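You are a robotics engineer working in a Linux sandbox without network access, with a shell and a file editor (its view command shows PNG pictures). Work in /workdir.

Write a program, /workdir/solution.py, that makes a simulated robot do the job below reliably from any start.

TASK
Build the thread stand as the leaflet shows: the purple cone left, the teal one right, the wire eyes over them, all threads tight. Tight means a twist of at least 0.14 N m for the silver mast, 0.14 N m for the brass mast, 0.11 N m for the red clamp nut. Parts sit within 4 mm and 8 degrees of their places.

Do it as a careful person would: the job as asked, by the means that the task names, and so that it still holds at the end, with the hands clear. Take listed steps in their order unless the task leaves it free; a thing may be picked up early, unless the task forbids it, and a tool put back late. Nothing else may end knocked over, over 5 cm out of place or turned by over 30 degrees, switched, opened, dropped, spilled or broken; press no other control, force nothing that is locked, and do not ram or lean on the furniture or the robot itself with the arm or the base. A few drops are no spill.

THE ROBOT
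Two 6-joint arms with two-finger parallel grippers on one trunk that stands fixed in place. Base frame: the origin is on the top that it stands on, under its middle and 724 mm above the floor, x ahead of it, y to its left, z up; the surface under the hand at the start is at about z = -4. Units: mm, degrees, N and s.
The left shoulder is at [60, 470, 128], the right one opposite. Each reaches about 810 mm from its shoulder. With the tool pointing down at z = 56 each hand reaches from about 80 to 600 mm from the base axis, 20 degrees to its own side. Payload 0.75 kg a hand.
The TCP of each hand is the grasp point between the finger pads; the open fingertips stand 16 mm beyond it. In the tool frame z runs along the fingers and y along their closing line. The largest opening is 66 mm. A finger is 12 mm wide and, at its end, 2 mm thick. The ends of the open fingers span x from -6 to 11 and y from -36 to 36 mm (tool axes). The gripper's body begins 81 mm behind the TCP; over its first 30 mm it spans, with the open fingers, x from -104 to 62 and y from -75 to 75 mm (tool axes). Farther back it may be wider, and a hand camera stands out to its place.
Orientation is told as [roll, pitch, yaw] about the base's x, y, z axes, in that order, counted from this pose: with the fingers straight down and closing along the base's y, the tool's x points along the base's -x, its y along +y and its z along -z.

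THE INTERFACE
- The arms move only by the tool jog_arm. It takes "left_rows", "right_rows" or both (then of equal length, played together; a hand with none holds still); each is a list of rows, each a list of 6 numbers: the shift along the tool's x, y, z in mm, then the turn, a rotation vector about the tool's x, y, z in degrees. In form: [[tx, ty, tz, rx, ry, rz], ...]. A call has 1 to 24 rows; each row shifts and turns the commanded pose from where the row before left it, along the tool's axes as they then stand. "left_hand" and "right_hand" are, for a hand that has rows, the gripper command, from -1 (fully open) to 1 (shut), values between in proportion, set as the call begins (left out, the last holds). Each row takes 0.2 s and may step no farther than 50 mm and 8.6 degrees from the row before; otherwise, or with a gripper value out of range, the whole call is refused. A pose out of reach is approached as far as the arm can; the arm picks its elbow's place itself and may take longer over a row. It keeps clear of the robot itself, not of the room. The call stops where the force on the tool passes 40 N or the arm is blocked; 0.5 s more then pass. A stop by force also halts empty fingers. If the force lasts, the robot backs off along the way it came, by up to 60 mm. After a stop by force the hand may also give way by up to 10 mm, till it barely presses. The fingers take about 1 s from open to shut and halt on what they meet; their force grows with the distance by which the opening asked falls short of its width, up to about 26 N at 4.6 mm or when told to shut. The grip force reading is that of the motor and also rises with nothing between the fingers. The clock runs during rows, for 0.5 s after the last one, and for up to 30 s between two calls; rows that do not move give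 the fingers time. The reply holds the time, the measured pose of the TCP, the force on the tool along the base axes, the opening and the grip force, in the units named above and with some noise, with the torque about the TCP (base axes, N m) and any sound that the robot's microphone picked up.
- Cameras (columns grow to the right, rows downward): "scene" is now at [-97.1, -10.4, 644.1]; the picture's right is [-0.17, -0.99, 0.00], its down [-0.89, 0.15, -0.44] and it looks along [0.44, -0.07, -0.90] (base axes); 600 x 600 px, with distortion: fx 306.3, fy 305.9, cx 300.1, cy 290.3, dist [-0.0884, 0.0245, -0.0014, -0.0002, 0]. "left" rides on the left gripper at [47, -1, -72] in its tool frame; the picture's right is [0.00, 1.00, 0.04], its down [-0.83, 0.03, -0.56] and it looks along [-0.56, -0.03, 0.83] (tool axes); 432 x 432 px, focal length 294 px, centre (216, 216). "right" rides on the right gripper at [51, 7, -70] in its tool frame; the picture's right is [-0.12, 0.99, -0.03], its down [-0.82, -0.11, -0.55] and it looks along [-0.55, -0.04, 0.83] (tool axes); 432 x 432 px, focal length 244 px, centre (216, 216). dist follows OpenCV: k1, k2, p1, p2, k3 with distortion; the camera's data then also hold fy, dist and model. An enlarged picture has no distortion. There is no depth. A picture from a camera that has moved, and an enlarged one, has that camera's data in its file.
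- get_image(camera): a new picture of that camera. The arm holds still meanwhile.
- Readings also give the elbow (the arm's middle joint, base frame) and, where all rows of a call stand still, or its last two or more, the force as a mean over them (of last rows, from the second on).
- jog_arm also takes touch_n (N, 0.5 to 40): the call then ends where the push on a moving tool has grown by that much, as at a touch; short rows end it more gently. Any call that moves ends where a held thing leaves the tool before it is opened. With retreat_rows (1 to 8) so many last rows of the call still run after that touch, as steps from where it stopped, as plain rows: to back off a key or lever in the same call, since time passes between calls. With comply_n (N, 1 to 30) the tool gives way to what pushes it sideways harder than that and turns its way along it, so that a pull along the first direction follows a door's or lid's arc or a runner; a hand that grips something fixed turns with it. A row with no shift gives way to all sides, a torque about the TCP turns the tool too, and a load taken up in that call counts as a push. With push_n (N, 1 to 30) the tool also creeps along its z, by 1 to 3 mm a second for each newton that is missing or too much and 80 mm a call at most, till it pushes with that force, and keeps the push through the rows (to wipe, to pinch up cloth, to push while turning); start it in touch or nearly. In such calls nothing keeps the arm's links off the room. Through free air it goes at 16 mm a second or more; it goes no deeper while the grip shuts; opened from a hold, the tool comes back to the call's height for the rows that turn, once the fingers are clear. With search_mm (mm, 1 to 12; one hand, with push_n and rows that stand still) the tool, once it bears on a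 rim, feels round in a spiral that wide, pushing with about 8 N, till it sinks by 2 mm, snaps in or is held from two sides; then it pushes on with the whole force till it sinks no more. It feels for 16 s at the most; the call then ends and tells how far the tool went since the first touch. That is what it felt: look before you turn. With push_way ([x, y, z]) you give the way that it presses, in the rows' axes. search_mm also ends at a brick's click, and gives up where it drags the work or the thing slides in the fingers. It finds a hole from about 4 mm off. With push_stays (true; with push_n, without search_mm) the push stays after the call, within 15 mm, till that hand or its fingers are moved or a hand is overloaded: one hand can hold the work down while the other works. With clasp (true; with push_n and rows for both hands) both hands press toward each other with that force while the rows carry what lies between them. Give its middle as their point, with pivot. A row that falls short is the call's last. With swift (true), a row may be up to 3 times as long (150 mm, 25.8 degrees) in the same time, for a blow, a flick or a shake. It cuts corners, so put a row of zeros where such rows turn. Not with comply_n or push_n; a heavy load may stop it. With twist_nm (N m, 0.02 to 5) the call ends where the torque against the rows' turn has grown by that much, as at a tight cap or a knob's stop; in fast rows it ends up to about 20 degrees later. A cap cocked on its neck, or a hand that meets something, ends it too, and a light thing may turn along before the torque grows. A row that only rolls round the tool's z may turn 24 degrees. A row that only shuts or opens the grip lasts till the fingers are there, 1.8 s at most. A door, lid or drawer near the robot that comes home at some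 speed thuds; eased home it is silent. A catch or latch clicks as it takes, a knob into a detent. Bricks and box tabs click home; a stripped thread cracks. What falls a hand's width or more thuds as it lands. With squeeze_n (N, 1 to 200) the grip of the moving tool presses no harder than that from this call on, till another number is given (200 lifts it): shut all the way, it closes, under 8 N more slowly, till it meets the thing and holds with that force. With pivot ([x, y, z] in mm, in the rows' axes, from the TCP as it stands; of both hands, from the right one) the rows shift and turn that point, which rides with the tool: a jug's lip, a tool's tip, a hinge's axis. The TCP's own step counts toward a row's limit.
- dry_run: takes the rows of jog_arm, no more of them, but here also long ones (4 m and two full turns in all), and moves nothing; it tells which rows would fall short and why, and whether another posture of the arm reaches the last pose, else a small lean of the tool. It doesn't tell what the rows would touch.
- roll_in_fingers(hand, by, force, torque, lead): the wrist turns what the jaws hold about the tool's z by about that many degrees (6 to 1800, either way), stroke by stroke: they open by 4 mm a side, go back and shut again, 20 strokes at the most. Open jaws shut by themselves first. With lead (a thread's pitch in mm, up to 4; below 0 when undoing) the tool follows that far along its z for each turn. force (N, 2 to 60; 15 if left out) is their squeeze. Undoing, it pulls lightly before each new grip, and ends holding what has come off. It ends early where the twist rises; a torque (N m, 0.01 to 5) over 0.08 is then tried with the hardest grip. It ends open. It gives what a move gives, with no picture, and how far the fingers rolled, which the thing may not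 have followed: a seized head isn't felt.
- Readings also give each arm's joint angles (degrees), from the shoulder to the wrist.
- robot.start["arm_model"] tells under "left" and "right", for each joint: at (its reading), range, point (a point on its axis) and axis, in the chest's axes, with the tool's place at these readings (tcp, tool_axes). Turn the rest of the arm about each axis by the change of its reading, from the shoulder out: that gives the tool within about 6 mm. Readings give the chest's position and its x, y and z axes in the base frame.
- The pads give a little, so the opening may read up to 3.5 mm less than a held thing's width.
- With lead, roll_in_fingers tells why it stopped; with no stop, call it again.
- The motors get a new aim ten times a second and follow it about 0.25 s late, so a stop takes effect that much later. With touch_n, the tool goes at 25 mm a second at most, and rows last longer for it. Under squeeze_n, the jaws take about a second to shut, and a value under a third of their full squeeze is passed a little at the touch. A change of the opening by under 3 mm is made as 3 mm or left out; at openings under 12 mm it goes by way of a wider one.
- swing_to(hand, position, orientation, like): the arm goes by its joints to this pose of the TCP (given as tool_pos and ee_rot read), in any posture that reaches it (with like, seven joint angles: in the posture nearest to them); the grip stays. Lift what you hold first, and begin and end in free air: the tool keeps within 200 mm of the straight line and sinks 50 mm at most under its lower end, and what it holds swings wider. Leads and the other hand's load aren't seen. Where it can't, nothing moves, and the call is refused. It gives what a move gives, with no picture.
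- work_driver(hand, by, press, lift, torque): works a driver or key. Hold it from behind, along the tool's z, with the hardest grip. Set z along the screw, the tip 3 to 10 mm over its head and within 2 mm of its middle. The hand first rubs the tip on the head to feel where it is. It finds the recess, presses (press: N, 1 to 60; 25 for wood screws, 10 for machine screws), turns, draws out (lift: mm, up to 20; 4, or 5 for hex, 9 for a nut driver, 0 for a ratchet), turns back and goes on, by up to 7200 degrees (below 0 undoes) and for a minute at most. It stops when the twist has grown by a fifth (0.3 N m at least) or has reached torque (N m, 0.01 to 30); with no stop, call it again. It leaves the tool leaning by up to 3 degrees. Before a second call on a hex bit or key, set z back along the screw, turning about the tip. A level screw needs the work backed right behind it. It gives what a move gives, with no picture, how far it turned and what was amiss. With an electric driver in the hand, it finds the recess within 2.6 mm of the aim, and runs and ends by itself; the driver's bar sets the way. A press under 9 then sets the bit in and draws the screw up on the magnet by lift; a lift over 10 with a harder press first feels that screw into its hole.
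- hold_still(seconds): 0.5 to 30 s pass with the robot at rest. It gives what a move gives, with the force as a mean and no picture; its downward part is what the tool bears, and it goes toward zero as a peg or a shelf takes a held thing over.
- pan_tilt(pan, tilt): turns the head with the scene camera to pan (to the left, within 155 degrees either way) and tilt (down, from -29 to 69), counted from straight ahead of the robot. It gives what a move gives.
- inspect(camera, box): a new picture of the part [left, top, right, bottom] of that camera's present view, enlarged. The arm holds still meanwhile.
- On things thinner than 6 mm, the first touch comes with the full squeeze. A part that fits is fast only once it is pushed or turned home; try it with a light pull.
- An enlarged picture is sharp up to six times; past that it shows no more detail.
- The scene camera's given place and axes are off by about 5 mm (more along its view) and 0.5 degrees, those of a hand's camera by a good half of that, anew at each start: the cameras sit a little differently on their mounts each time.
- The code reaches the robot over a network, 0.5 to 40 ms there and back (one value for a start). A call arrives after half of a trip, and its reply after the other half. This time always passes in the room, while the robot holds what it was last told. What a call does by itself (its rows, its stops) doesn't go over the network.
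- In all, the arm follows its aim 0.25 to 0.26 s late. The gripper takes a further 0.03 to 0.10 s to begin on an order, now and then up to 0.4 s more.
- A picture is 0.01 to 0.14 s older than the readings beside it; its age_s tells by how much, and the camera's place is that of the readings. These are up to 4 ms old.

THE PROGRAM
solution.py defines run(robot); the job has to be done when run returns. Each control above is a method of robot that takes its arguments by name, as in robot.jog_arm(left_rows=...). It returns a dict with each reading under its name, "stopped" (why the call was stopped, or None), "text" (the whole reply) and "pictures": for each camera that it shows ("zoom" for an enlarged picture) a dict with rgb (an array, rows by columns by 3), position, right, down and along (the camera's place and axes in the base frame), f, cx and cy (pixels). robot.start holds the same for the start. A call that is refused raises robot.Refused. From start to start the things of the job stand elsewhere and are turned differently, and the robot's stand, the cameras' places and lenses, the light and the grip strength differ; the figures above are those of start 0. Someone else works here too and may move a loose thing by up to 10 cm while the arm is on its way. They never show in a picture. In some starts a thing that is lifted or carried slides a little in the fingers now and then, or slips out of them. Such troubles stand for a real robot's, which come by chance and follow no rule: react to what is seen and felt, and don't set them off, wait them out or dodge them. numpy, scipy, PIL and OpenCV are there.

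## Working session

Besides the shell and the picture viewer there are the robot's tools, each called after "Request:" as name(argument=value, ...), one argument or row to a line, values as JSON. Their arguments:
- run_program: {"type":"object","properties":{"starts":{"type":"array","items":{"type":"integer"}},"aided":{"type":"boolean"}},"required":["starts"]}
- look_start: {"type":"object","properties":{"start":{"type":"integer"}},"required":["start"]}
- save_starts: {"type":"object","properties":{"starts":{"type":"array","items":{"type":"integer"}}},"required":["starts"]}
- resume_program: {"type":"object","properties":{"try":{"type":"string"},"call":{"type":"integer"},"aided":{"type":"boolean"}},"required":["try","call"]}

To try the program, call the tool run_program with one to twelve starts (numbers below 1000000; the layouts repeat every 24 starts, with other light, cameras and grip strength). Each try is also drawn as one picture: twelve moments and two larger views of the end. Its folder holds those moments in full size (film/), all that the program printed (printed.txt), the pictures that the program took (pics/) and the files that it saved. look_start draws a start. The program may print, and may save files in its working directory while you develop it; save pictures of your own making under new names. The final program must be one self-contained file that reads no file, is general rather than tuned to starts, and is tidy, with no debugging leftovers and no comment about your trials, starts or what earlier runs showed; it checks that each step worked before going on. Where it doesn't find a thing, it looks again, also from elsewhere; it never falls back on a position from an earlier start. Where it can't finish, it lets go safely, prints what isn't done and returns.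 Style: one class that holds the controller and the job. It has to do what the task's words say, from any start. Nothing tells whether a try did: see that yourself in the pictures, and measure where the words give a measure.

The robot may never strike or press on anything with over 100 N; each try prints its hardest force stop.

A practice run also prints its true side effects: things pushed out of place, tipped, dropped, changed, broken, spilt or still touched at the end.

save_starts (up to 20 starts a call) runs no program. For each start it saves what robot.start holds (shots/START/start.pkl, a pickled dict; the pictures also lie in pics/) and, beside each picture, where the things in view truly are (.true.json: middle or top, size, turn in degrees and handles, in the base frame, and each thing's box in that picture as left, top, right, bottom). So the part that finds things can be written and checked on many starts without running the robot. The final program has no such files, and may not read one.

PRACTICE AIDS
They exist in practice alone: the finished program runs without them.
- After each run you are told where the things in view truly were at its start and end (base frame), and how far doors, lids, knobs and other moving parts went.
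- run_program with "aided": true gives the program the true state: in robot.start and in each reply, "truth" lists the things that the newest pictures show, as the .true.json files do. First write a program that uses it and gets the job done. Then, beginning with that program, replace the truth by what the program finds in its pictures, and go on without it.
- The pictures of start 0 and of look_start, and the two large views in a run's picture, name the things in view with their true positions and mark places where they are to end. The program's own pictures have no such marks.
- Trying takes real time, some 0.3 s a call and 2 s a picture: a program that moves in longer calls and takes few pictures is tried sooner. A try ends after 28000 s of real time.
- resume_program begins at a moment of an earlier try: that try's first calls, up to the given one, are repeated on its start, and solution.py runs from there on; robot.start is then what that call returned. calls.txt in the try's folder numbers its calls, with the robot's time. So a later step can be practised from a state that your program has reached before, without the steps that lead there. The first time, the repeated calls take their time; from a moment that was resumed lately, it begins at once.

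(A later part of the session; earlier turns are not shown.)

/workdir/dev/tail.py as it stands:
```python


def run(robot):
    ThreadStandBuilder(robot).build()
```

```bash
cd /workdir && cat dev/build.sh && cat dev/ed.py && wc -l dev/src/* && cat dev/src/a_head.py
```

```text
#!/bin/bash
# build.sh            -> final solution ; build.sh exp.py -> dev solution
cd /workdir
if [ -z "$1" ]; then cat dev/src/*.py dev/tail.py > solution.py; else cat dev/src/*.py dev/debug.py dev/$1 > solution.py; fi
python -m py_compile solution.py
def sub(f,a,b,n=1):
    f=F(f); s=open(f).read(); assert s.count(a)>=1,(f,a); assert n==0 or s.count(a)==n,(f,a,s.count(a)); open(f,'w').write(s.replace(a,b))
def cut(f,a,b,new):
    f=F(f); s=open(f).read(); i=s.index(a); j=s.index(b,i) if b else len(s); open(f,'w').write(s[:i]+new+s[j:])
def F(f):
    import glob
    return glob.glob('/workdir/dev/src/%s_*.py'%f)[0] if len(f)==1 else f
  557 dev/src/a_head.py
  153 dev/src/b_filter.py
  296 dev/src/c_vision.py
  174 dev/src/d_motion.py
  539 dev/src/e_job.py
 1719 total
"""Builds the thread stand: masts, spindles, saucers, cones, guide bar and clamp nut.

Every part has an outline model. One Kalman filter matches the models to the edges in the
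pictures of all three cameras, and so learns the places of the parts together with the errors
of the arms and the cameras. The world frame is the top of the parts board. Its unit is the
millimetre of the models; the robot is scaled to it, since the kit's true size is not known.
"""
import re
from functools import cache
from itertools import product
from types import SimpleNamespace as Bag

import cv2
import numpy as np
from scipy.linalg import block_diag
from scipy.sparse.csgraph import dijkstra
from scipy.spatial import cKDTree
from scipy.spatial.distance import cdist
from scipy.spatial.transform import Rotation

DEG = np.pi / 180
SAME = np.eye(4)


# ---------------------------------------------------------------- rigid motions

def pose(position=(0, 0, 0), axes=np.eye(3)):
    position, axes = np.asarray(position, float), np.asarray(axes, float)
    out = np.zeros(np.broadcast_shapes(position.shape[:-1], axes.shape[:-2]) + (4, 4))
    out[..., :3, :3], out[..., :3, 3], out[..., 3, 3] = axes, position, 1
    return out


def shift(x=0, y=0, z=0):
    return pose([x, y, z])


def spin(axis, angle):
    """Turn about the x, y or z axis; the angle may be an array."""
    i, j = {"x": (1, 2), "y": (2, 0), "z": (0, 1)}[axis]
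    out = np.tile(SAME, np.shape(angle) + (1, 1))
    out[..., i, i] = out[..., j, j] = np.cos(angle)
    out[..., j, i], out[..., i, j] = np.sin(angle), -np.sin(angle)
    return out


def motion(step):
    """Pose from a shift and a rotation vector."""
    step = np.asarray(step, float)
    return pose(step[..., :3], Rotation.from_rotvec(step[..., 3:]).as_matrix())


def step_of(place):
    return np.r_[place[:3, 3], Rotation.from_matrix(place[:3, :3]).as_rotvec()]


def rows_through(tools):
    """The rows of a jog from the first of some tool poses through the others."""
    return np.array([step_of(step) for step in inv(tools[:-1]) @ tools[1:]]) / spread(1, 1)


def between(start, end, count):
    """Poses on the straight way from one pose to another, without the first."""
    return start @ motion(np.arange(1, count + 1)[:, None] / count * step_of(inv(start) @ end))


def inv(place):
    return np.linalg.inv(place)


def turned(place, vectors):
    return np.asarray(vectors, float) @ np.swapaxes(place[..., :3, :3], -1, -2)


def carry(place, points):
    origin = place[..., :3, 3] if np.ndim(points) == 1 else place[..., None, :3, 3]
    return turned(place, points) + origin


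def scaled(place, factor):
    return pose(place[..., :3, 3] * factor, place[..., :3, :3])


def adjoint(place):
    """Maps a small step in the axes of a pose to a twist about the world's origin."""
    axes = place[:3, :3]
    return np.block([[axes, np.cross(place[:3, 3], axes.T).T], [np.zeros((3, 3)), axes]])


def length(vectors):
    return np.sqrt(np.einsum("...i,...i", vectors, vectors))


def unit(vectors):
    return vectors / (length(vectors)[..., None] + 1e-12)


def grid(*ranges):
    return np.stack(np.meshgrid(*ranges, indexing="ij"), -1).reshape(-1, len(ranges)).astype(float)


def ranked(entries):
    return sorted(entries, key=lambda entry: -entry.score)


def spread(mm, degrees):
    return np.r_[np.ones(3) * mm, np.ones(3) * degrees * DEG]


def lean(place):
    """Angle between a pose's z axis and the vertical, in degrees."""
    return np.arccos(np.clip(place[..., 2, 2], -1, 1)) / DEG


def alike(places, other, degrees):
    """Tells which poses are turned by less than so much from another one."""
    return (places * other)[..., :3, :3].sum((-1, -2)) > 1 + 2 * np.cos(degrees * DEG)


def heading(place):
    """A pose's turn about the vertical."""
    return np.arctan2(place[1, 0] - place[0, 1], place[0, 0] + place[1, 1])


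DOWN = spin("y", np.pi)


# ---------------------------------------------------------------- solids

def lathe(profile, at=SAME):
    """Solid of revolution; the profile runs anticlockwise in (radius, height)."""
    corners = np.array(profile, float)
    way = unit(np.diff(corners, axis=0))
    return Bag(round=True, at=at, corners=corners, normals=way[:, ::-1] * [1, -1])


def prism(polygon, low, high, at=SAME):
    """Upright solid over a convex, anticlockwise polygon."""
    corners = np.array(polygon, float)
    way = unit(np.roll(corners, -1, 0) - corners)
    return Bag(round=False, at=at, corners=corners, normals=way[:, ::-1] * [1, -1],
               low=low, high=high)


def block(half_x, half_y, low, high, at=SAME):
    return prism(np.array([(-1, -1), (1, -1), (1, 1), (-1, 1)]) * [half_x, half_y], low, high, at)


def rounded(corners):
    """Polygon from corners given as (x, y, radius)."""
    points, out = np.array(corners, float)[:, :2], []
    for i, (_, _, radius) in enumerate(corners):
        into = unit(points[i] - points[i - 1])
        bend = np.arccos(into @ unit(points[(i + 1) % len(points)] - points[i]))
        centre = points[i] + radius * (into[::-1] * [-1, 1] - into * np.tan(bend / 2))
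        angles = np.arctan2(-into[0], into[1]) + np.linspace(0, bend, 5)
        out.extend(centre + radius * np.c_[np.cos(angles), np.sin(angles)])
    return out


def ring(radius, height, gap):
    angles = np.linspace(0, 2 * np.pi, max(int(2 * np.pi * radius / gap), 4), endpoint=False)
    cos, sin = np.cos(angles), np.sin(angles)
    return np.c_[radius * cos, radius * sin, 0 * cos + height], np.c_[-sin, cos, 0 * cos]


def line(start, end, gap):
    start, way = np.asarray(start, float), np.subtract(end, start)
    count = int(length(way) / gap + 0.7)
    return start + (np.arange(count)[:, None] + 0.5) / max(count, 1) * way, \
        np.tile(unit(way), (count, 1))


def edges(solid, eye, gap):
    """Points and tangents on those rims and silhouettes of a solid that face an eye."""
    corners, normals, found = solid.corners, solid.normals, [np.zeros((2, 0, 3))]
    if solid.round:
        for i, (radius, height) in enumerate(corners[1:-1]):
            points, ways = ring(radius, height, gap)
            sight = np.c_[points[:, :2] @ eye[:2] / radius - radius, eye[2] - points[:, 2]]
            facing = (sight @ normals[i:i + 2].T).max(1) > 0
            found.append((points[facing], ways[facing]))
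        for low, high, (out, up) in zip(corners, corners[1:], normals):
            if out > 0.05:
                cos = (low[0] - up / out * (eye[2] - low[1])) / (length(eye[:2]) + 1e-9)
                for side in (1, -1) if abs(cos) < 1 else ():
                    angle = np.arctan2(eye[1], eye[0]) + side * np.arccos(cos)
                    plane = np.array([[np.cos(angle), np.sin(angle), 0], [0, 0, 1]])
                    found.append(line(low @ plane, high @ plane, gap))
    else:
        facing = ((eye[:2] - corners) * normals).sum(1) > 0
        for i, (one, two) in enumerate(zip(corners, np.roll(corners, -1, 0))):
            for height, open_to in ((solid.low, eye[2] < solid.low),
                                    (solid.high, eye[2] > solid.high)):
                if facing[i] or open_to:
                    found.append(line([*one, height], [*two, height], gap))
            if facing[i] != facing[i - 1] or facing[i] and normals[i] @ normals[i - 1] < 0.5:
                found.append(line([*one, solid.low], [*one, solid.high], gap))
    return tuple(np.vstack(column) for column in zip(*found))


def outline_of(solids, eye, gap):
    """The edges of several solids, in their common frame."""
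    found = [edges(solid, carry(inv(solid.at), eye), gap) for solid in solids]
    return (np.vstack([carry(solid.at, points) for solid, (points, _) in zip(solids, found)]),
            np.vstack([turned(solid.at, ways) for solid, (_, ways) in zip(solids, found)]))


def hides(solid, points, eye):
    """Tells for which of the points the solid stands in the line of sight."""
    points, eye = carry(inv(solid.at), points), carry(inv(solid.at), eye)
    far, way = length(eye - points)[:, None], unit(eye - points)
    corners, normals, near = solid.corners, solid.normals, 1.5
    with np.errstate(all="ignore"):
        if not solid.round:
            faces = np.vstack([np.c_[normals, np.zeros(len(normals))], [0, 0, 1], [0, 0, -1]])
            levels = np.r_[(normals * corners).sum(1), solid.high, -solid.low] - 0.1
            rate = way @ faces.T
            hit = (levels - points @ faces.T) / rate
            return np.where(rate < 0, hit, near).max(1).clip(near) < \
                np.minimum(np.where(rate >= 0, hit, far), far).min(1)
        out, up = normals.T
        level = (normals * corners[:-1]).sum(1) - up * points[:, 2:]
        rate = -up * way[:, 2:]
        a = out ** 2 * (way[:, :2] ** 2).sum(1)[:, None] - rate ** 2
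        b = out ** 2 * (way[:, :2] * points[:, :2]).sum(1)[:, None] - level * rate
        c = out ** 2 * (points[:, :2] ** 2).sum(1)[:, None] - level ** 2
        hit = (np.sqrt(b * b - a * c + 1e-9) * [[[1]], [[-1]]] - b) / a
        spot = points[:, None] + hit[..., None] * way[:, None]
        spot = np.stack([np.hypot(spot[..., 0], spot[..., 1]), spot[..., 2]], -1) - corners[:-1]
        sides = np.diff(corners, axis=0)
        share = (spot * sides).sum(-1) / (sides ** 2).sum(1)
        return ((hit > near) & (hit < far) & (abs(share - 0.5) <= 0.5)
                & (abs((spot * normals).sum(-1)) < 0.01)).any((0, 2))


def behind_balls(balls, points, eye):
    """Tells for which of the points one of the balls stands in the line of sight."""
    way, centres = unit(points - eye), balls[:, :3] - eye
    along = way @ centres.T
    nearest = np.clip(along, 0, length(points - eye)[:, None])
    return (length(centres) ** 2 + nearest * (nearest - 2 * along) < balls[:, 3] ** 2).any(1)


def skin(solids, gap):
    """Points all over the surface of some solids."""
    cloud = []
    for solid in solids:
        corners = solid.corners
        if solid.round:
            rims = np.vstack([corners] + [line(a, b, gap)[0] for a, b in zip(corners, corners[1:])])
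            points = np.vstack([ring(radius, height, gap)[0] for radius, height in rims])
        else:
            rim = np.vstack([corners] + [line(a, b, gap)[0]
                                         for a, b in zip(corners, np.roll(corners, -1, 0))])
            top = grid(*map(np.arange, rim.min(0), rim.max(0), (gap, gap)))
            top = top[(((top[:, None] - corners) * solid.normals).sum(2) < 0).all(1)]
            points = np.vstack([np.c_[top, np.full(len(top), solid.high)]]
                               + [np.c_[rim, np.full(len(rim), height)]
                                  for height in np.r_[solid.low:solid.high:gap, solid.high]])
        cloud.append(carry(solid.at, points))
    return np.vstack(cloud)


# ---------------------------------------------------------------- the kit

TABLE = -11.3
BOARD = (133.0, 313.3)
LEAFLET_FACING = np.array([-0.81, 0, 0.59])  # it leans back from the board's far edge
FOOT_PLACE = shift(45.4)
PLATE, STUD_X, STUD_TOP = 13.7, 35.6, 28.0
BOSS_X, BOSS_Y, BOSS_TOP = -26.2, 57.2, 33.8
SILVER_TOP, BRASS_TOP, BAR_TOP = 101.9, 94.3, 11.6


def mast(shoulder, top):
    return [lathe([(0, 0), (11.7, 0), (11.7, 19.9), (7.5, 19.9), (7.5, shoulder),
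                   (2.8, shoulder), (2.8, top), (0, top)])]


SHAPES = {
    "board": [block(*BOARD, TABLE, -1), block(129.9, 310.2, -1.1, 0)]
    + [block(14.9, 14.9, 0, 18.7, shift(-86, y)) for y in (171.5, -171.5)]
    + [lathe([(0, 0), (3.3, 0), (3.3, 9.4), (0, 9.4)], shift(85.3, y)) for y in (152.4, -152.4)],
    "foot": [prism(rounded([(-64.2, -99.7, 18), (11.4, -99.7, 27), (63.9, -28.4, 15),
                            (63.9, 28.4, 15), (11.4, 99.7, 27), (-64.2, 99.7, 18)]), 0, PLATE),
             lathe([(2.9, PLATE), (2.9, STUD_TOP), (0, STUD_TOP)], shift(STUD_X))]
    + [lathe([(0, PLATE), (13.1, PLATE), (13.1, BOSS_TOP), (7.4, BOSS_TOP), (5.8, BOSS_TOP - 1.6),
              (5.8, PLATE)], shift(BOSS_X, y)) for y in (BOSS_Y, -BOSS_Y)],
    "silver": mast(SILVER_TOP, 115.7),
    "brass": mast(BRASS_TOP, 117.7),
    "spindle": [lathe([(0, 0), (3.9, 0), (5.7, 1.8), (5.7, 117.1), (3.9, 118.9), (0, 118.9)])],
    "saucer": [lathe([(6.3, 2), (6.3, 0), (24, 0), (27.8, 3), (28, 13.3), (26.4, 13.3), (26, 3.8),
                      (6.3, 3.8), (6.3, 2)])],
    "cone": [lathe([(6.5, 12), (11.3, 0), (22.8, 0), (22.2, 10.3), (24.2, 12.4), (17.4, 87.6),
                    (10.1, 91.7), (10.1, 101), (6.5, 101), (6.5, 12)])],
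    "bar": [block(11.3, 74.1, 0, BAR_TOP), lathe([(4, BAR_TOP), (3.4, BAR_TOP), (3.4, 0)])]
    + [lathe([(0.9, 11.3), (0.9, 52.5)], shift(0, y, 6) @ spin("y", -90 * DEG))
       for y in (BOSS_Y, -BOSS_Y)]
    + [lathe([(6.4, -0.5), (7.3, 0), (5.5, 0), (6.4, -0.5)], shift(-59.1, y, 6))
       for y in (BOSS_Y, -BOSS_Y)],
    "nut": [lathe([(0, 0), (12.7, 0), (12.7, 12.8), (11.9, 16.1), (10, 18), (0, 18)])],
}

# Where the fingers take a part, its width there, and how far beyond the TCP that spot lies.
GRIPS = {name: Bag(height=height, width=width, depth=depth) for name, height, width, depth in (
    ("silver", 64, 15, 0), ("brass", 60, 15, 0), ("collar", 11, 23.4, 8), ("spindle", 90, 11.4, 0),
    ("saucer", 8, 56, 10.5), ("cone", 68, 38.5, 5), ("bar", 6.5, 22.6, 11.5),
    ("nut", 7.5, 25.4, 11), ("flutes", 11, 25.4, 11))}

# What each part sits on and where. Then, as heights over that place, where it starts to go on,
# where the hand lets it go and where its thread catches; its pitch; how well it has to be aimed.
SEATS = {name: Bag(on=on, at=np.array(at), entry=entry, release=release, thread=thread,
                   pitch=pitch, aim=aim) for name, on, at, entry, release, thread, pitch, aim in (
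    ("silver", "foot", (STUD_X, 0, PLATE + 2.4), 11.9, 2.1, 3.6, 1.25, 0.8),
    ("brass", "silver", (0, 0, SILVER_TOP + 1.2), 12.6, 2.1, 3.6, 1.25, 0.8),
    ("spindle", "foot", (BOSS_X, BOSS_Y, 15.4), 18.4, -1.5, 0, 0, 1),
    ("saucer", "spindle", (0, 0, 18.6), 100.3, 0.8, 0, 0, 1),
    ("cone", "spindle", (0, 0, 22.6), 96.3, 0, 0, 0, 1.5),
    ("bar", "brass", (0, 0, BRASS_TOP), 23.4, 0, 0, 0, 0.7),
    ("nut", "brass", (0, 0, BRASS_TOP + BAR_TOP), 11.8, 3, 6.4, 1, 0.7))}
NOTCH = 7.5  # degrees between the grips of a stroke

# How a thread is tightened: where the fingers hold it, at which tilts and how hard. It is tight
# once the wrist has read the least twist (the task's, plus its own friction) and the flutes force
# the fingers so far apart, or once it reads the most. The nut gets less than the masts, so that
# it does not turn them, and the bar with them.
MAST_FINISH = Bag(spot=GRIPS["collar"], tilts=(28, 38), squeeze=200,
                  apart=1.1, least=0.14 + 0.08, most=0.42)
NUT_FINISH = Bag(spot=GRIPS["flutes"], tilts=(0, 10, 20, 30, 40), squeeze=17,
                 apart=0.5, least=0.11 + 0.09, most=0.33)

# Hue and its tolerance, then the ranges of saturation and of brightness against white.
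COLOURS = {"purple": (280, 45, 0.15, 1, 0.1, 2), "teal": (180, 28, 0.3, 1, 0.1, 2),
           "red": (358, 20, 0.4, 1, 0.2, 2), "yellow": (42, 20, 0.5, 1, 0.15, 2),
           "wood": (30, 22, 0.2, 0.62, 0.3, 2), "black": (0, 180, 0, 0.4, 0, 0.42),
           "grey": (0, 180, 0, 0.3, 0.3, 2)}


def attitudes(kind, fallen):
    """The ways in which a part usually rests, or the other ways."""
    usual, other, count = {
        "bar": ([0], [180], 90), "saucer": ([0, 20], [180, 160], 8), "nut": ([0, 30, 90], [180], 12),
        "cone": ([0], [95], 48), "spindle": ([0], [90], 90)}.get(kind, ([0], [93], 90))
    return [spin("z", yaw) @ spin("y", tilt * DEG) for tilt in (other if fallen else usual)
            for yaw in np.arange(count if tilt % 180 or kind == "bar" else 1) * 2 * np.pi / count]


# ---------------------------------------------------------------- the arms

UPPER_ARM, FOREARM, HAND = 305.9, 300.0, 199.7
LIMITS = np.array([(-170, 170), (-88, 77), (14, 163), (-165, 165), (12, 123), (-170, 170)]) * DEG
NEAR_ENOUGH = np.array([0.04, 0.06, 0.06, 0.12, 0.12, 0.3]) * DEG
OPEN = 66.0
PLAY = spread(0.7, 0.15)  # what the calibration leaves of the tool's error
PUSH = spread(1.5, 1) * (1, 1, 0, 0, 0, 1)  # how a thing may be pushed along the board
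HINGE = spread(0.5, 0.5) * (1, 1, 1, 1, 1, 4)  # how the guide bar may sit on its mast
SLIP = spread(1, 1) * (1.5, 0.3, 1.5, 0.8, 3, 0.8)  # how a part may shift in the fingers
ARM_BALLS = {link: np.array([(0, 0, z, radius) for z in np.linspace(0, end, count)])
             for link, end, count, radius in ((1, 260, 5, 60), (2, 300, 8, 42))}
FIXED_BALLS = np.array(
    [(60, y, z, radius) for y in (470, -470) for z, radius in ((10, 105), (128, 70))]
    + [(0, 0, 0, 55)] + [(-z / 6, 0, z, 32) for z in range(30, 640, 30)])


def links(joints):
    """Frames of the six joints (the last is the tool's), from the shoulder."""
    yaw, lift, elbow, roll, wrist, twist = np.moveaxis(joints, -1, 0)
    frames = [spin("z", yaw)]
    for reach, axis, angle in ((0, "y", lift), (UPPER_ARM, "y", elbow), (FOREARM, "z", roll),
                               (0, "y", wrist), (HAND, "z", twist)):
        frames.append(frames[-1] @ shift(z=reach) @ spin(axis, angle))
    return frames


def joint_axes(frames):
    return np.stack([frame[..., :3, k] for frame, k in zip(frames, (2, 1, 1, 2, 1, 2))], -2)


def joints_for(tool):
    """Elbow-up joint angles for tool poses given from the shoulder."""
    x, y, z = np.moveaxis(tool[..., :3, 3] - HAND * tool[..., :3, 2], -1, 0)
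    cos = (x * x + y * y + z * z - UPPER_ARM ** 2 - FOREARM ** 2) / (2 * UPPER_ARM * FOREARM)
    yaw, elbow = np.arctan2(y, x), np.arccos(np.clip(cos, -1, 1))
    lift = np.arctan2(np.hypot(x, y), z) \
        - np.arctan2(FOREARM * np.sin(elbow), UPPER_ARM + FOREARM * np.cos(elbow))
    rest = spin("y", -lift - elbow) @ spin("z", -yaw) @ tool
    return np.stack([yaw, lift, elbow, np.arctan2(rest[..., 1, 2], rest[..., 0, 2]),
                     np.arccos(np.clip(rest[..., 2, 2], -1, 1)),
                     np.arctan2(rest[..., 2, 1], -rest[..., 2, 0])], -1)


def longest_run(flags):
    """Indices of the longest unbroken run of true flags on a ring."""
    twice = np.r_[flags, flags]
    runs = [run[twice[run]] for run in np.split(np.arange(len(twice)), np.flatnonzero(~twice))]
    return max(runs, key=len)[:len(flags)] % len(flags)


def shortest_way(distances, free):
    """The shortest way from node 0 to node 1 over legs that prove free, if there is one."""
    while (onward := dijkstra(distances, indices=1, return_predecessors=True)[1])[0] >= 0:
        way = [0]
        while way[-1] != 1 and free(way[-1], onward[way[-1]]):
            way.append(onward[way[-1]])
        if way[-1] == 1:
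            return way
        distances[way[-1], onward[way[-1]]] = distances[onward[way[-1]], way[-1]] = np.inf
    return None


def slack(joints):
    """How far the joints are from their nearest limit, in degrees."""
    return np.minimum(joints - LIMITS[:, 0], LIMITS[:, 1] - joints).min(-1) / DEG


def grips(spot, tilt, headings):
    """Tool poses round a part's axis that lean from it by some degrees, in the part's frame."""
    height = spot.height + np.copysign(3 * np.sin(tilt * DEG), np.cos(tilt * DEG))
    return shift(z=height) @ spin("z", np.asarray(headings) * DEG) @ spin("y", -tilt * DEG) \
        @ DOWN @ shift(z=-spot.depth)


def gape(spot):
    """The opening with which the fingers pass over a part."""
    return min(spot.width + 18, OPEN)


def weight_on(joints):
    """Rough torque of the arm's own weight on each joint, in N m."""
    frames = links(joints)
    spots, axes = np.stack([frame[..., :3, 3] for frame in frames], -2), joint_axes(frames)
    torque = 0
    for link, newtons, along in ((1, 8, 200), (2, 7.5, 180), (4, 7, 90)):
        lever = carry(frames[link], [0, 0, along])[..., None, :] - spots
        torque = torque + (np.cross(lever, [0, 0, -newtons]) * axes).sum(-1) * (np.arange(6) <= link)
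    return torque / 1000


def sag(joints):
    """How far the joints hang from their aim."""
    return weight_on(joints) * np.array([0, 0.19, 0.17, 0.4, 0.4, 0]) * DEG


def stiction(joints):
    """How far the aim has to lead before the joints follow."""
    return (np.array([0.27, 0.25, 0.25, 0.18, 0.16, 0.2]) + 0.065 * abs(weight_on(joints))) * DEG


def hand_balls(opening):
    """The fingers, the gripper and its cameras as balls (x, y, z, radius) in the tool frame."""
    balls = [(0, y, -98, 21) for y in np.linspace(-60, 60, 7)]
    balls += [(0, 0, -135, 36), (0, 0, -170, 36), (52, 0, -82, 17), (32, 0, -100, 17),
              (-45, 0, -135, 20), (-85, 0, -140, 35)]
    for z in (13, 8, 2, -5, -14, -25, -38, -54, -70):
        radius, half = np.clip(1 + 0.18 * (16 - z), 3, 14), min(6 + 0.28 * (16 - z), 24)
        across = np.linspace(radius / 2 - half, half - radius / 2, int(1.4 * half / radius) + 1)
        balls += [(x, side * (opening / 2 + radius - 1.5), z, radius)
                  for x in across for side in (1, -1)]
    return np.array(balls)


# ---------------------------------------------------------------- pictures

SURE, LIKELY = 0.62, 0.45  # shares of a part's outline that lie on edges


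def camera_pose(picture):
    axes = np.c_[picture["right"], picture["down"], picture["along"]]
    return pose(picture["position"], Rotation.from_matrix(axes).as_matrix())


def coloured(rgb, colour):
    """Mask of the pixels that have a colour; the picture's brightest areas count as white."""
    image = cv2.GaussianBlur(rgb.astype(np.float32), (0, 0), 1)
    light = image.mean(2)
    white = np.median(image[light >= np.percentile(light, 85)], 0)
    hue, saturation, value = cv2.split(cv2.cvtColor(image / white, cv2.COLOR_RGB2HSV))
    middle, tolerance, dullest, richest, darkest, brightest = COLOURS[colour]
    return ((abs((hue - middle + 180) % 360 - 180) <= tolerance) & (saturation >= dullest)
            & (saturation <= richest) & (value >= darkest) & (value <= brightest)).astype(np.float32)


def gradients(image):
    """Colour gradients; differences of hue count more than those of light."""
    image = np.log(cv2.GaussianBlur(image.astype(np.float32), (0, 0), 0.8) + 40)
    image = 2.5 * image - 1.5 * image.mean(2, keepdims=True)
    return cv2.Sobel(image, -1, 1, 0) / 4, cv2.Sobel(image, -1, 0, 1) / 4


def edge_field(view, shrink):
    """Edge directions of the shrunk picture as complex numbers of the doubled angle."""
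    if shrink not in view.fields:
        dx, dy = gradients(cv2.resize(view.rgb, None, fx=1 / shrink, fy=1 / shrink,
                                      interpolation=cv2.INTER_AREA))
        slope = dx + 1j * dy
        view.fields[shrink] = (slope ** 2).sum(2) / ((abs(slope) ** 2).sum(2) + 0.005)
    return view.fields[shrink]


def pixels(view, points):
    """Pixels of points that are given in the camera's frame."""
    density = view.focal / np.maximum(points[..., 2], 1)
    return np.stack([view.centre[k] + density * points[..., k] for k in (0, 1)], -1)


def pixel_normals(points, ways):
    return unit(np.cross(points, ways)[..., :2])


def values_at(image, spots):
    """The image's values at some pixels; zero outside it."""
    x, y = np.moveaxis(np.rint(spots).astype(np.int32), -1, 0)
    inside = (x >= 0) & (y >= 0) & (x < image.shape[1]) & (y < image.shape[0])
    return image.ravel()[(y * image.shape[1] + x) * inside] * inside


def edge_score(view, points, ways, grain):
    """How well the points of many outlines (camera frame) agree with the edges within a grain."""
    shrink = max(1, round(grain * view.focal / max(np.median(points[:, 0, 2]), 40)))
    normals = pixel_normals(points if ways.ndim == 3 else points.mean(0), ways)
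    field = values_at(edge_field(view, shrink), (pixels(view, points) + 0.5) / shrink - 0.5)
    return (field * (normals[..., 0] - 1j * normals[..., 1]) ** 2).real


def balanced(scores):
    """One score for each outline, high only where all its stretches agree."""
    return np.mean([piece.mean(1).clip(0) ** 0.5 for piece in np.array_split(scores, 8, 1)], 0)


def edges_near(view, spots, normals, reach):
    """Offsets and strengths of the four best edges along each normal."""
    steps = np.arange(-reach - 1, reach + 2)
    where = (spots[:, None] + steps[:, None] * normals[:, None]).astype(np.float32)
    dx, dy, light = (cv2.remap(image, where, None, cv2.INTER_LINEAR)
                     for image in (*view.slopes, view.light))
    nx, ny = normals.T[..., None, None]
    across, along = length(dx * nx + dy * ny), length(dy * nx - dx * ny)
    strength = np.clip((across - 0.025) / 0.08, 0, 1) * np.clip(2 - 4 * along / (across + 1e-6), 0, 1)
    before, here, after = ((across * light)[:, k:k + len(steps) - 2] for k in range(3))
    peak = (here > before) & (here >= after)
    offsets = steps[1:-1] + peak * 0.5 * (before - after) / np.minimum(before - 2 * here + after, -1e-6)
    strength = strength[:, 1:-1] * peak
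    best = np.argsort(-strength, 1)[:, :4]
    return np.take_along_axis(offsets, best, 1), np.take_along_axis(strength, best, 1)


def measure(outline, reach):
    """Filter rows of a projected outline, with the edges within so many millimetres of it."""
    view, local = outline.view, outline.local
    density, normals = view.focal / local[:, 2], pixel_normals(local, outline.along)
    span = int(np.clip(reach * np.median(density), 2, 40) + 1)
    offsets, strengths = edges_near(view, pixels(view, local), normals, span)
    pull = np.c_[normals, -(normals * local[:, :2]).sum(1) / local[:, 2]] * density[:, None]
    weight = min(1, (6 + outline.thing.radius / 8) / len(local))
    return (np.c_[pull, np.cross(local, pull)] @ outline.slopes, offsets, strengths,
            reach * density / 2, np.hypot(0.5, 0.3 * density), np.full(len(local), weight))
```

```bash
cd /workdir && cat dev/src/d_motion.py
```

```text
    # ------------------------------------------------------------ moving

    def command(self, control, **arguments):
        """Runs one of the robot's moving controls and takes in its readings."""
        reply = getattr(self.robot, control)(**arguments)
        for arm in self.arms:
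            before = arm.joints
            self.read(arm, reply)
            keep = 0.98 * np.exp(-2 * length(arm.joints - before))
            arm.play.value = motion(keep * step_of(arm.play.value))
            self.doubt(arm.play, PLAY * np.sqrt(1 - keep ** 2), keep=keep)
        return reply

    def jog(self, arm, rows, **options):
        rows = np.round(np.asarray(rows, float), 3).tolist()
        return self.command("jog_arm", **{arm.name + "_rows": rows}, **options)

    def fingers(self, arm, opening, squeeze=200):
        order = {arm.name + "_hand": float(np.clip(1 - 2 * opening / OPEN, -1, 1))}
        return self.jog(arm, np.zeros((3, 6)), squeeze_n=squeeze, **order)

    def follow(self, arm, path, effort=1.0, strain=0.3, **options):
        """Runs through joint readings, aiming ahead of sag and friction; returns a stop's reason.

        A lag of more than so many degrees of strain is put down to a drift of the aim.
        """
        longest = np.array([49, 8.5]) * (3 if options.get("swift") else 1)
        for piece in np.array_split(path, 1 + len(path) // 23):
            aims, lead = [arm.joints - sag(arm.joints) + arm.lead], arm.lead
            for before, joints in zip([arm.joints, *piece], piece):
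                most = effort * stiction(joints)
                lead = np.clip(lead + 20 * (joints - before), -most, most)
                aims.append(joints - sag(joints) + lead)
            rows = rows_through(links(np.array(aims + aims[-1:]))[-1])
            rows /= np.maximum(length(rows.reshape(-1, 2, 3)) / longest, 1).max(1)[:, None]
            stopped = self.jog(arm, rows, **options)["stopped"]
            most = stiction(arm.joints) + strain * DEG
            arm.lead = np.clip(sag(arm.joints) + (aims[-1] - arm.joints) * (not stopped), -most, most)
            if (part := self.load(arm)) and arm.opening < 0.4 * GRIPS[part.kind].width:
                part.known, part.holder = False, None
                raise RuntimeError(f"the {part.name} has left the fingers")
            if stopped:
                return stopped
        return None

    def glide(self, arm, goal, pace=10):
        """Moves the tool straight toward a world pose, as far as it reaches, at mm a row."""
        start = self.place(arm)
        count = length((step_of(inv(start) @ goal) / spread(pace, 4)).reshape(2, 3)).max()
        path = self.joints_at(arm, between(start, goal, int(count) + 1))
        if (able := np.logical_and.accumulate(slack(path) > -7)).any():
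            self.follow(arm, path[able])

    def settle(self, arm, goal, within=1.0, tip=(0, 0, 10)):
        """Lets the joints creep up to a pose, till a point of the tool is near enough."""
        joints, effort, last = self.joints_at(arm, goal), np.zeros(6), np.zeros(6)
        for count in range(10):
            error = inv(goal) @ self.place(arm)
            if length(turned(goal, carry(error, tip) - tip) * (1, 1, 0.6)) < within \
                    and length(step_of(error)[3:]) < within * DEG:
                break
            way = np.sign(joints - arm.joints) * (abs(joints - arm.joints) > NEAR_ENOUGH)
            effort, last = abs(way) * np.where(way == last, effort + 0.2, 0.5), way
            self.follow(arm, joints[None], effort, 0.3 if count < 2 else 5)

    def load(self, arm):
        """The part that a hand holds, if any."""
        return next((part for part in self.parts if part.holder is arm), None)

    def clearance(self, arm, opening, ignore=None, alone=False):
        """A function that tells how near the arm and its load come to anything at given joints."""
        hand, load, other = hand_balls(opening), self.load(arm), self.other(arm)
        if load and load is not ignore:
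            cloud = carry(load.own.value, skin(load.solids, 12)) / self.scale.value
            hand = np.vstack([hand, np.c_[cloud, np.ones(len(cloud))]])
        tree = cKDTree(self.obstacles(ignore))
        fixed = FIXED_BALLS * self.scale.value
        robot = np.vstack([
            self.body(other, other.rest if alone else other.joints, hand_balls(other.opening)),
            np.c_[carry(self.base.value, fixed[:, :3]), fixed[:, 3]]])

        def gaps(joints):
            balls = self.body(arm, joints, hand)[..., len(ARM_BALLS[1]):, :]
            centres, radii = balls[..., :3], balls[..., 3]
            to_things = tree.query(centres, distance_upper_bound=80)[0]
            to_ground = centres[..., 2] - self.ground(centres)
            to_robot = (cdist(centres.reshape(-1, 3), robot[:, :3]) - robot[:, 3]).min(1)
            to_leaflet = (centres - (BOARD[0], 0, TABLE)) @ LEAFLET_FACING + 50 * (radii < 15)
            nearest = np.min([to_things, to_ground, to_robot.reshape(radii.shape), to_leaflet], 0)
            return (nearest - radii - np.clip(radii - 9, -4, 6)).min(-1)
        return gaps

    def obstacles(self, ignore):
        return np.vstack([self.cloud(thing) for thing in self.standing() if thing is not ignore])

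    def other(self, arm):
        return self.arms[arm is self.arms[0]]

    def sweep(self, start, end):
        """Joint readings from one posture to another, a row apart."""
        steps = length(rows_through(links(np.linspace(start, end, 6))[-1]).reshape(-1, 2, 3))
        return np.linspace(start, end, 2 + int(5 * (steps / (28, 6.5)).max()))[1:]

    def permitted(self, arm, tools):
        """Asks the robot whether its own body lets an arm go to some world poses, with a margin."""
        joints = self.joints_at(arm, np.array(tools))
        path = np.vstack([np.linspace(arm.joints, joints[0], 6), joints + (0, 0, DEG, 0, 0, 0)])
        rows = rows_through(links(path)[-1]).round(3).tolist()
        verdict = self.robot.dry_run(**{arm.name + "_rows": rows})["text"]
        return all(int(row) < 5 for row in re.findall(r"\d+", verdict.split("(")[0]))

    def route(self, arm, goal):
        """The postures on the shortest way to a world pose that keeps clear of everything."""
        gaps, random = self.clearance(arm, arm.opening), np.random.default_rng(0)
        tools = np.array([self.place(arm), goal])
        ends = self.joints_at(arm, tools)
        vias = np.linspace(*ends, 5).repeat(40, 0) + random.uniform(0.2, 1, (200, 1)) * DEG \
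            * random.normal((0, -20, 10, 0, 0, 0), (12, 20, 20, 4, 15, 4), (200, 6))
        vias = vias[(slack(vias) > 0) & (gaps(vias) > 20)]
        above = np.vstack([self.joints_at(arm, shift(z=rise) @ tools) for rise in (50, 100, 160)])
        nodes = np.vstack([ends, above[slack(above) > 0], vias[::1 + len(vias) // 40]])
        at_ends = gaps(ends)

        @cache
        def leg(one, two):
            path = np.linspace(nodes[one], nodes[two], 2 * len(self.sweep(*nodes[[one, two]])) + 3)
            return gaps(path), cdist(self.bones(arm, path)[-1][:, :3, 3], tools[:, :3, 3])

        for wanted in (18, 11, 5):
            def free(one, two):
                room, from_ends = leg(min(one, two), max(one, two))
                return (room > (at_ends - 2 + from_ends * wanted / 120).min(1).clip(max=wanted)).all()

            if way := shortest_way(cdist(*[nodes * (3, 3, 2, 1, 1, 0.3)] * 2) + 0.2, free):
                return nodes[way[1:]]
        raise RuntimeError(f"the {arm.name} arm has no free way")

    def travel(self, arm, goal):
        for posture in self.route(arm, goal):
            if stopped := self.follow(arm, self.sweep(arm.joints, posture)):
                raise RuntimeError(f"the {arm.name} arm was stopped: {stopped}")

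    def parked(self, arm):
        return abs(arm.rest - arm.joints).max() < 5 * DEG

    def park(self, arm):
        """Takes an empty hand to where it waits and its camera watches the board."""
        if not self.parked(arm):
            self.travel(arm, self.bones(arm, arm.rest)[-1])
        if arm.opening < OPEN - 4:
            self.fingers(arm, OPEN)

    def standing(self):
        """All things whose places are known and that no hand holds."""
        return [thing for thing in self.things if thing.known and not self.held(thing)]

    def held(self, thing):
        return any(thing.holder is arm for arm in self.arms)

    def vantages(self, arm):
        """Takes an arm through several postures over the board, and pauses in each."""
        x, y, _ = carry(inv(self.root(arm)), (0, 0, 0))
        for heading, reach, height, tilt, bank, twist in (
                (-10, 300, 230, 10, 20, 0), (10, 360, 200, 0, -15, 80), (0, 470, 190, 0, 0, 150),
                (-8, 440, 185, 5, 0, -85), (8, 430, 270, 25, 0, 0)):
            goal = self.root(arm) @ spin("z", np.arctan2(y, x) + arm.side * heading * DEG) \
                @ shift(reach, 0, height - 120) @ spin("y", -tilt * DEG) @ spin("x", bank * DEG) \
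                @ spin("z", -arm.side * twist * DEG) @ DOWN
            joints = self.joints_at(arm, goal)
            if slack(joints) > 0 and self.clearance(arm, OPEN)(joints) > 30:
                self.travel(arm, goal)
                yield
        self.park(arm)
```

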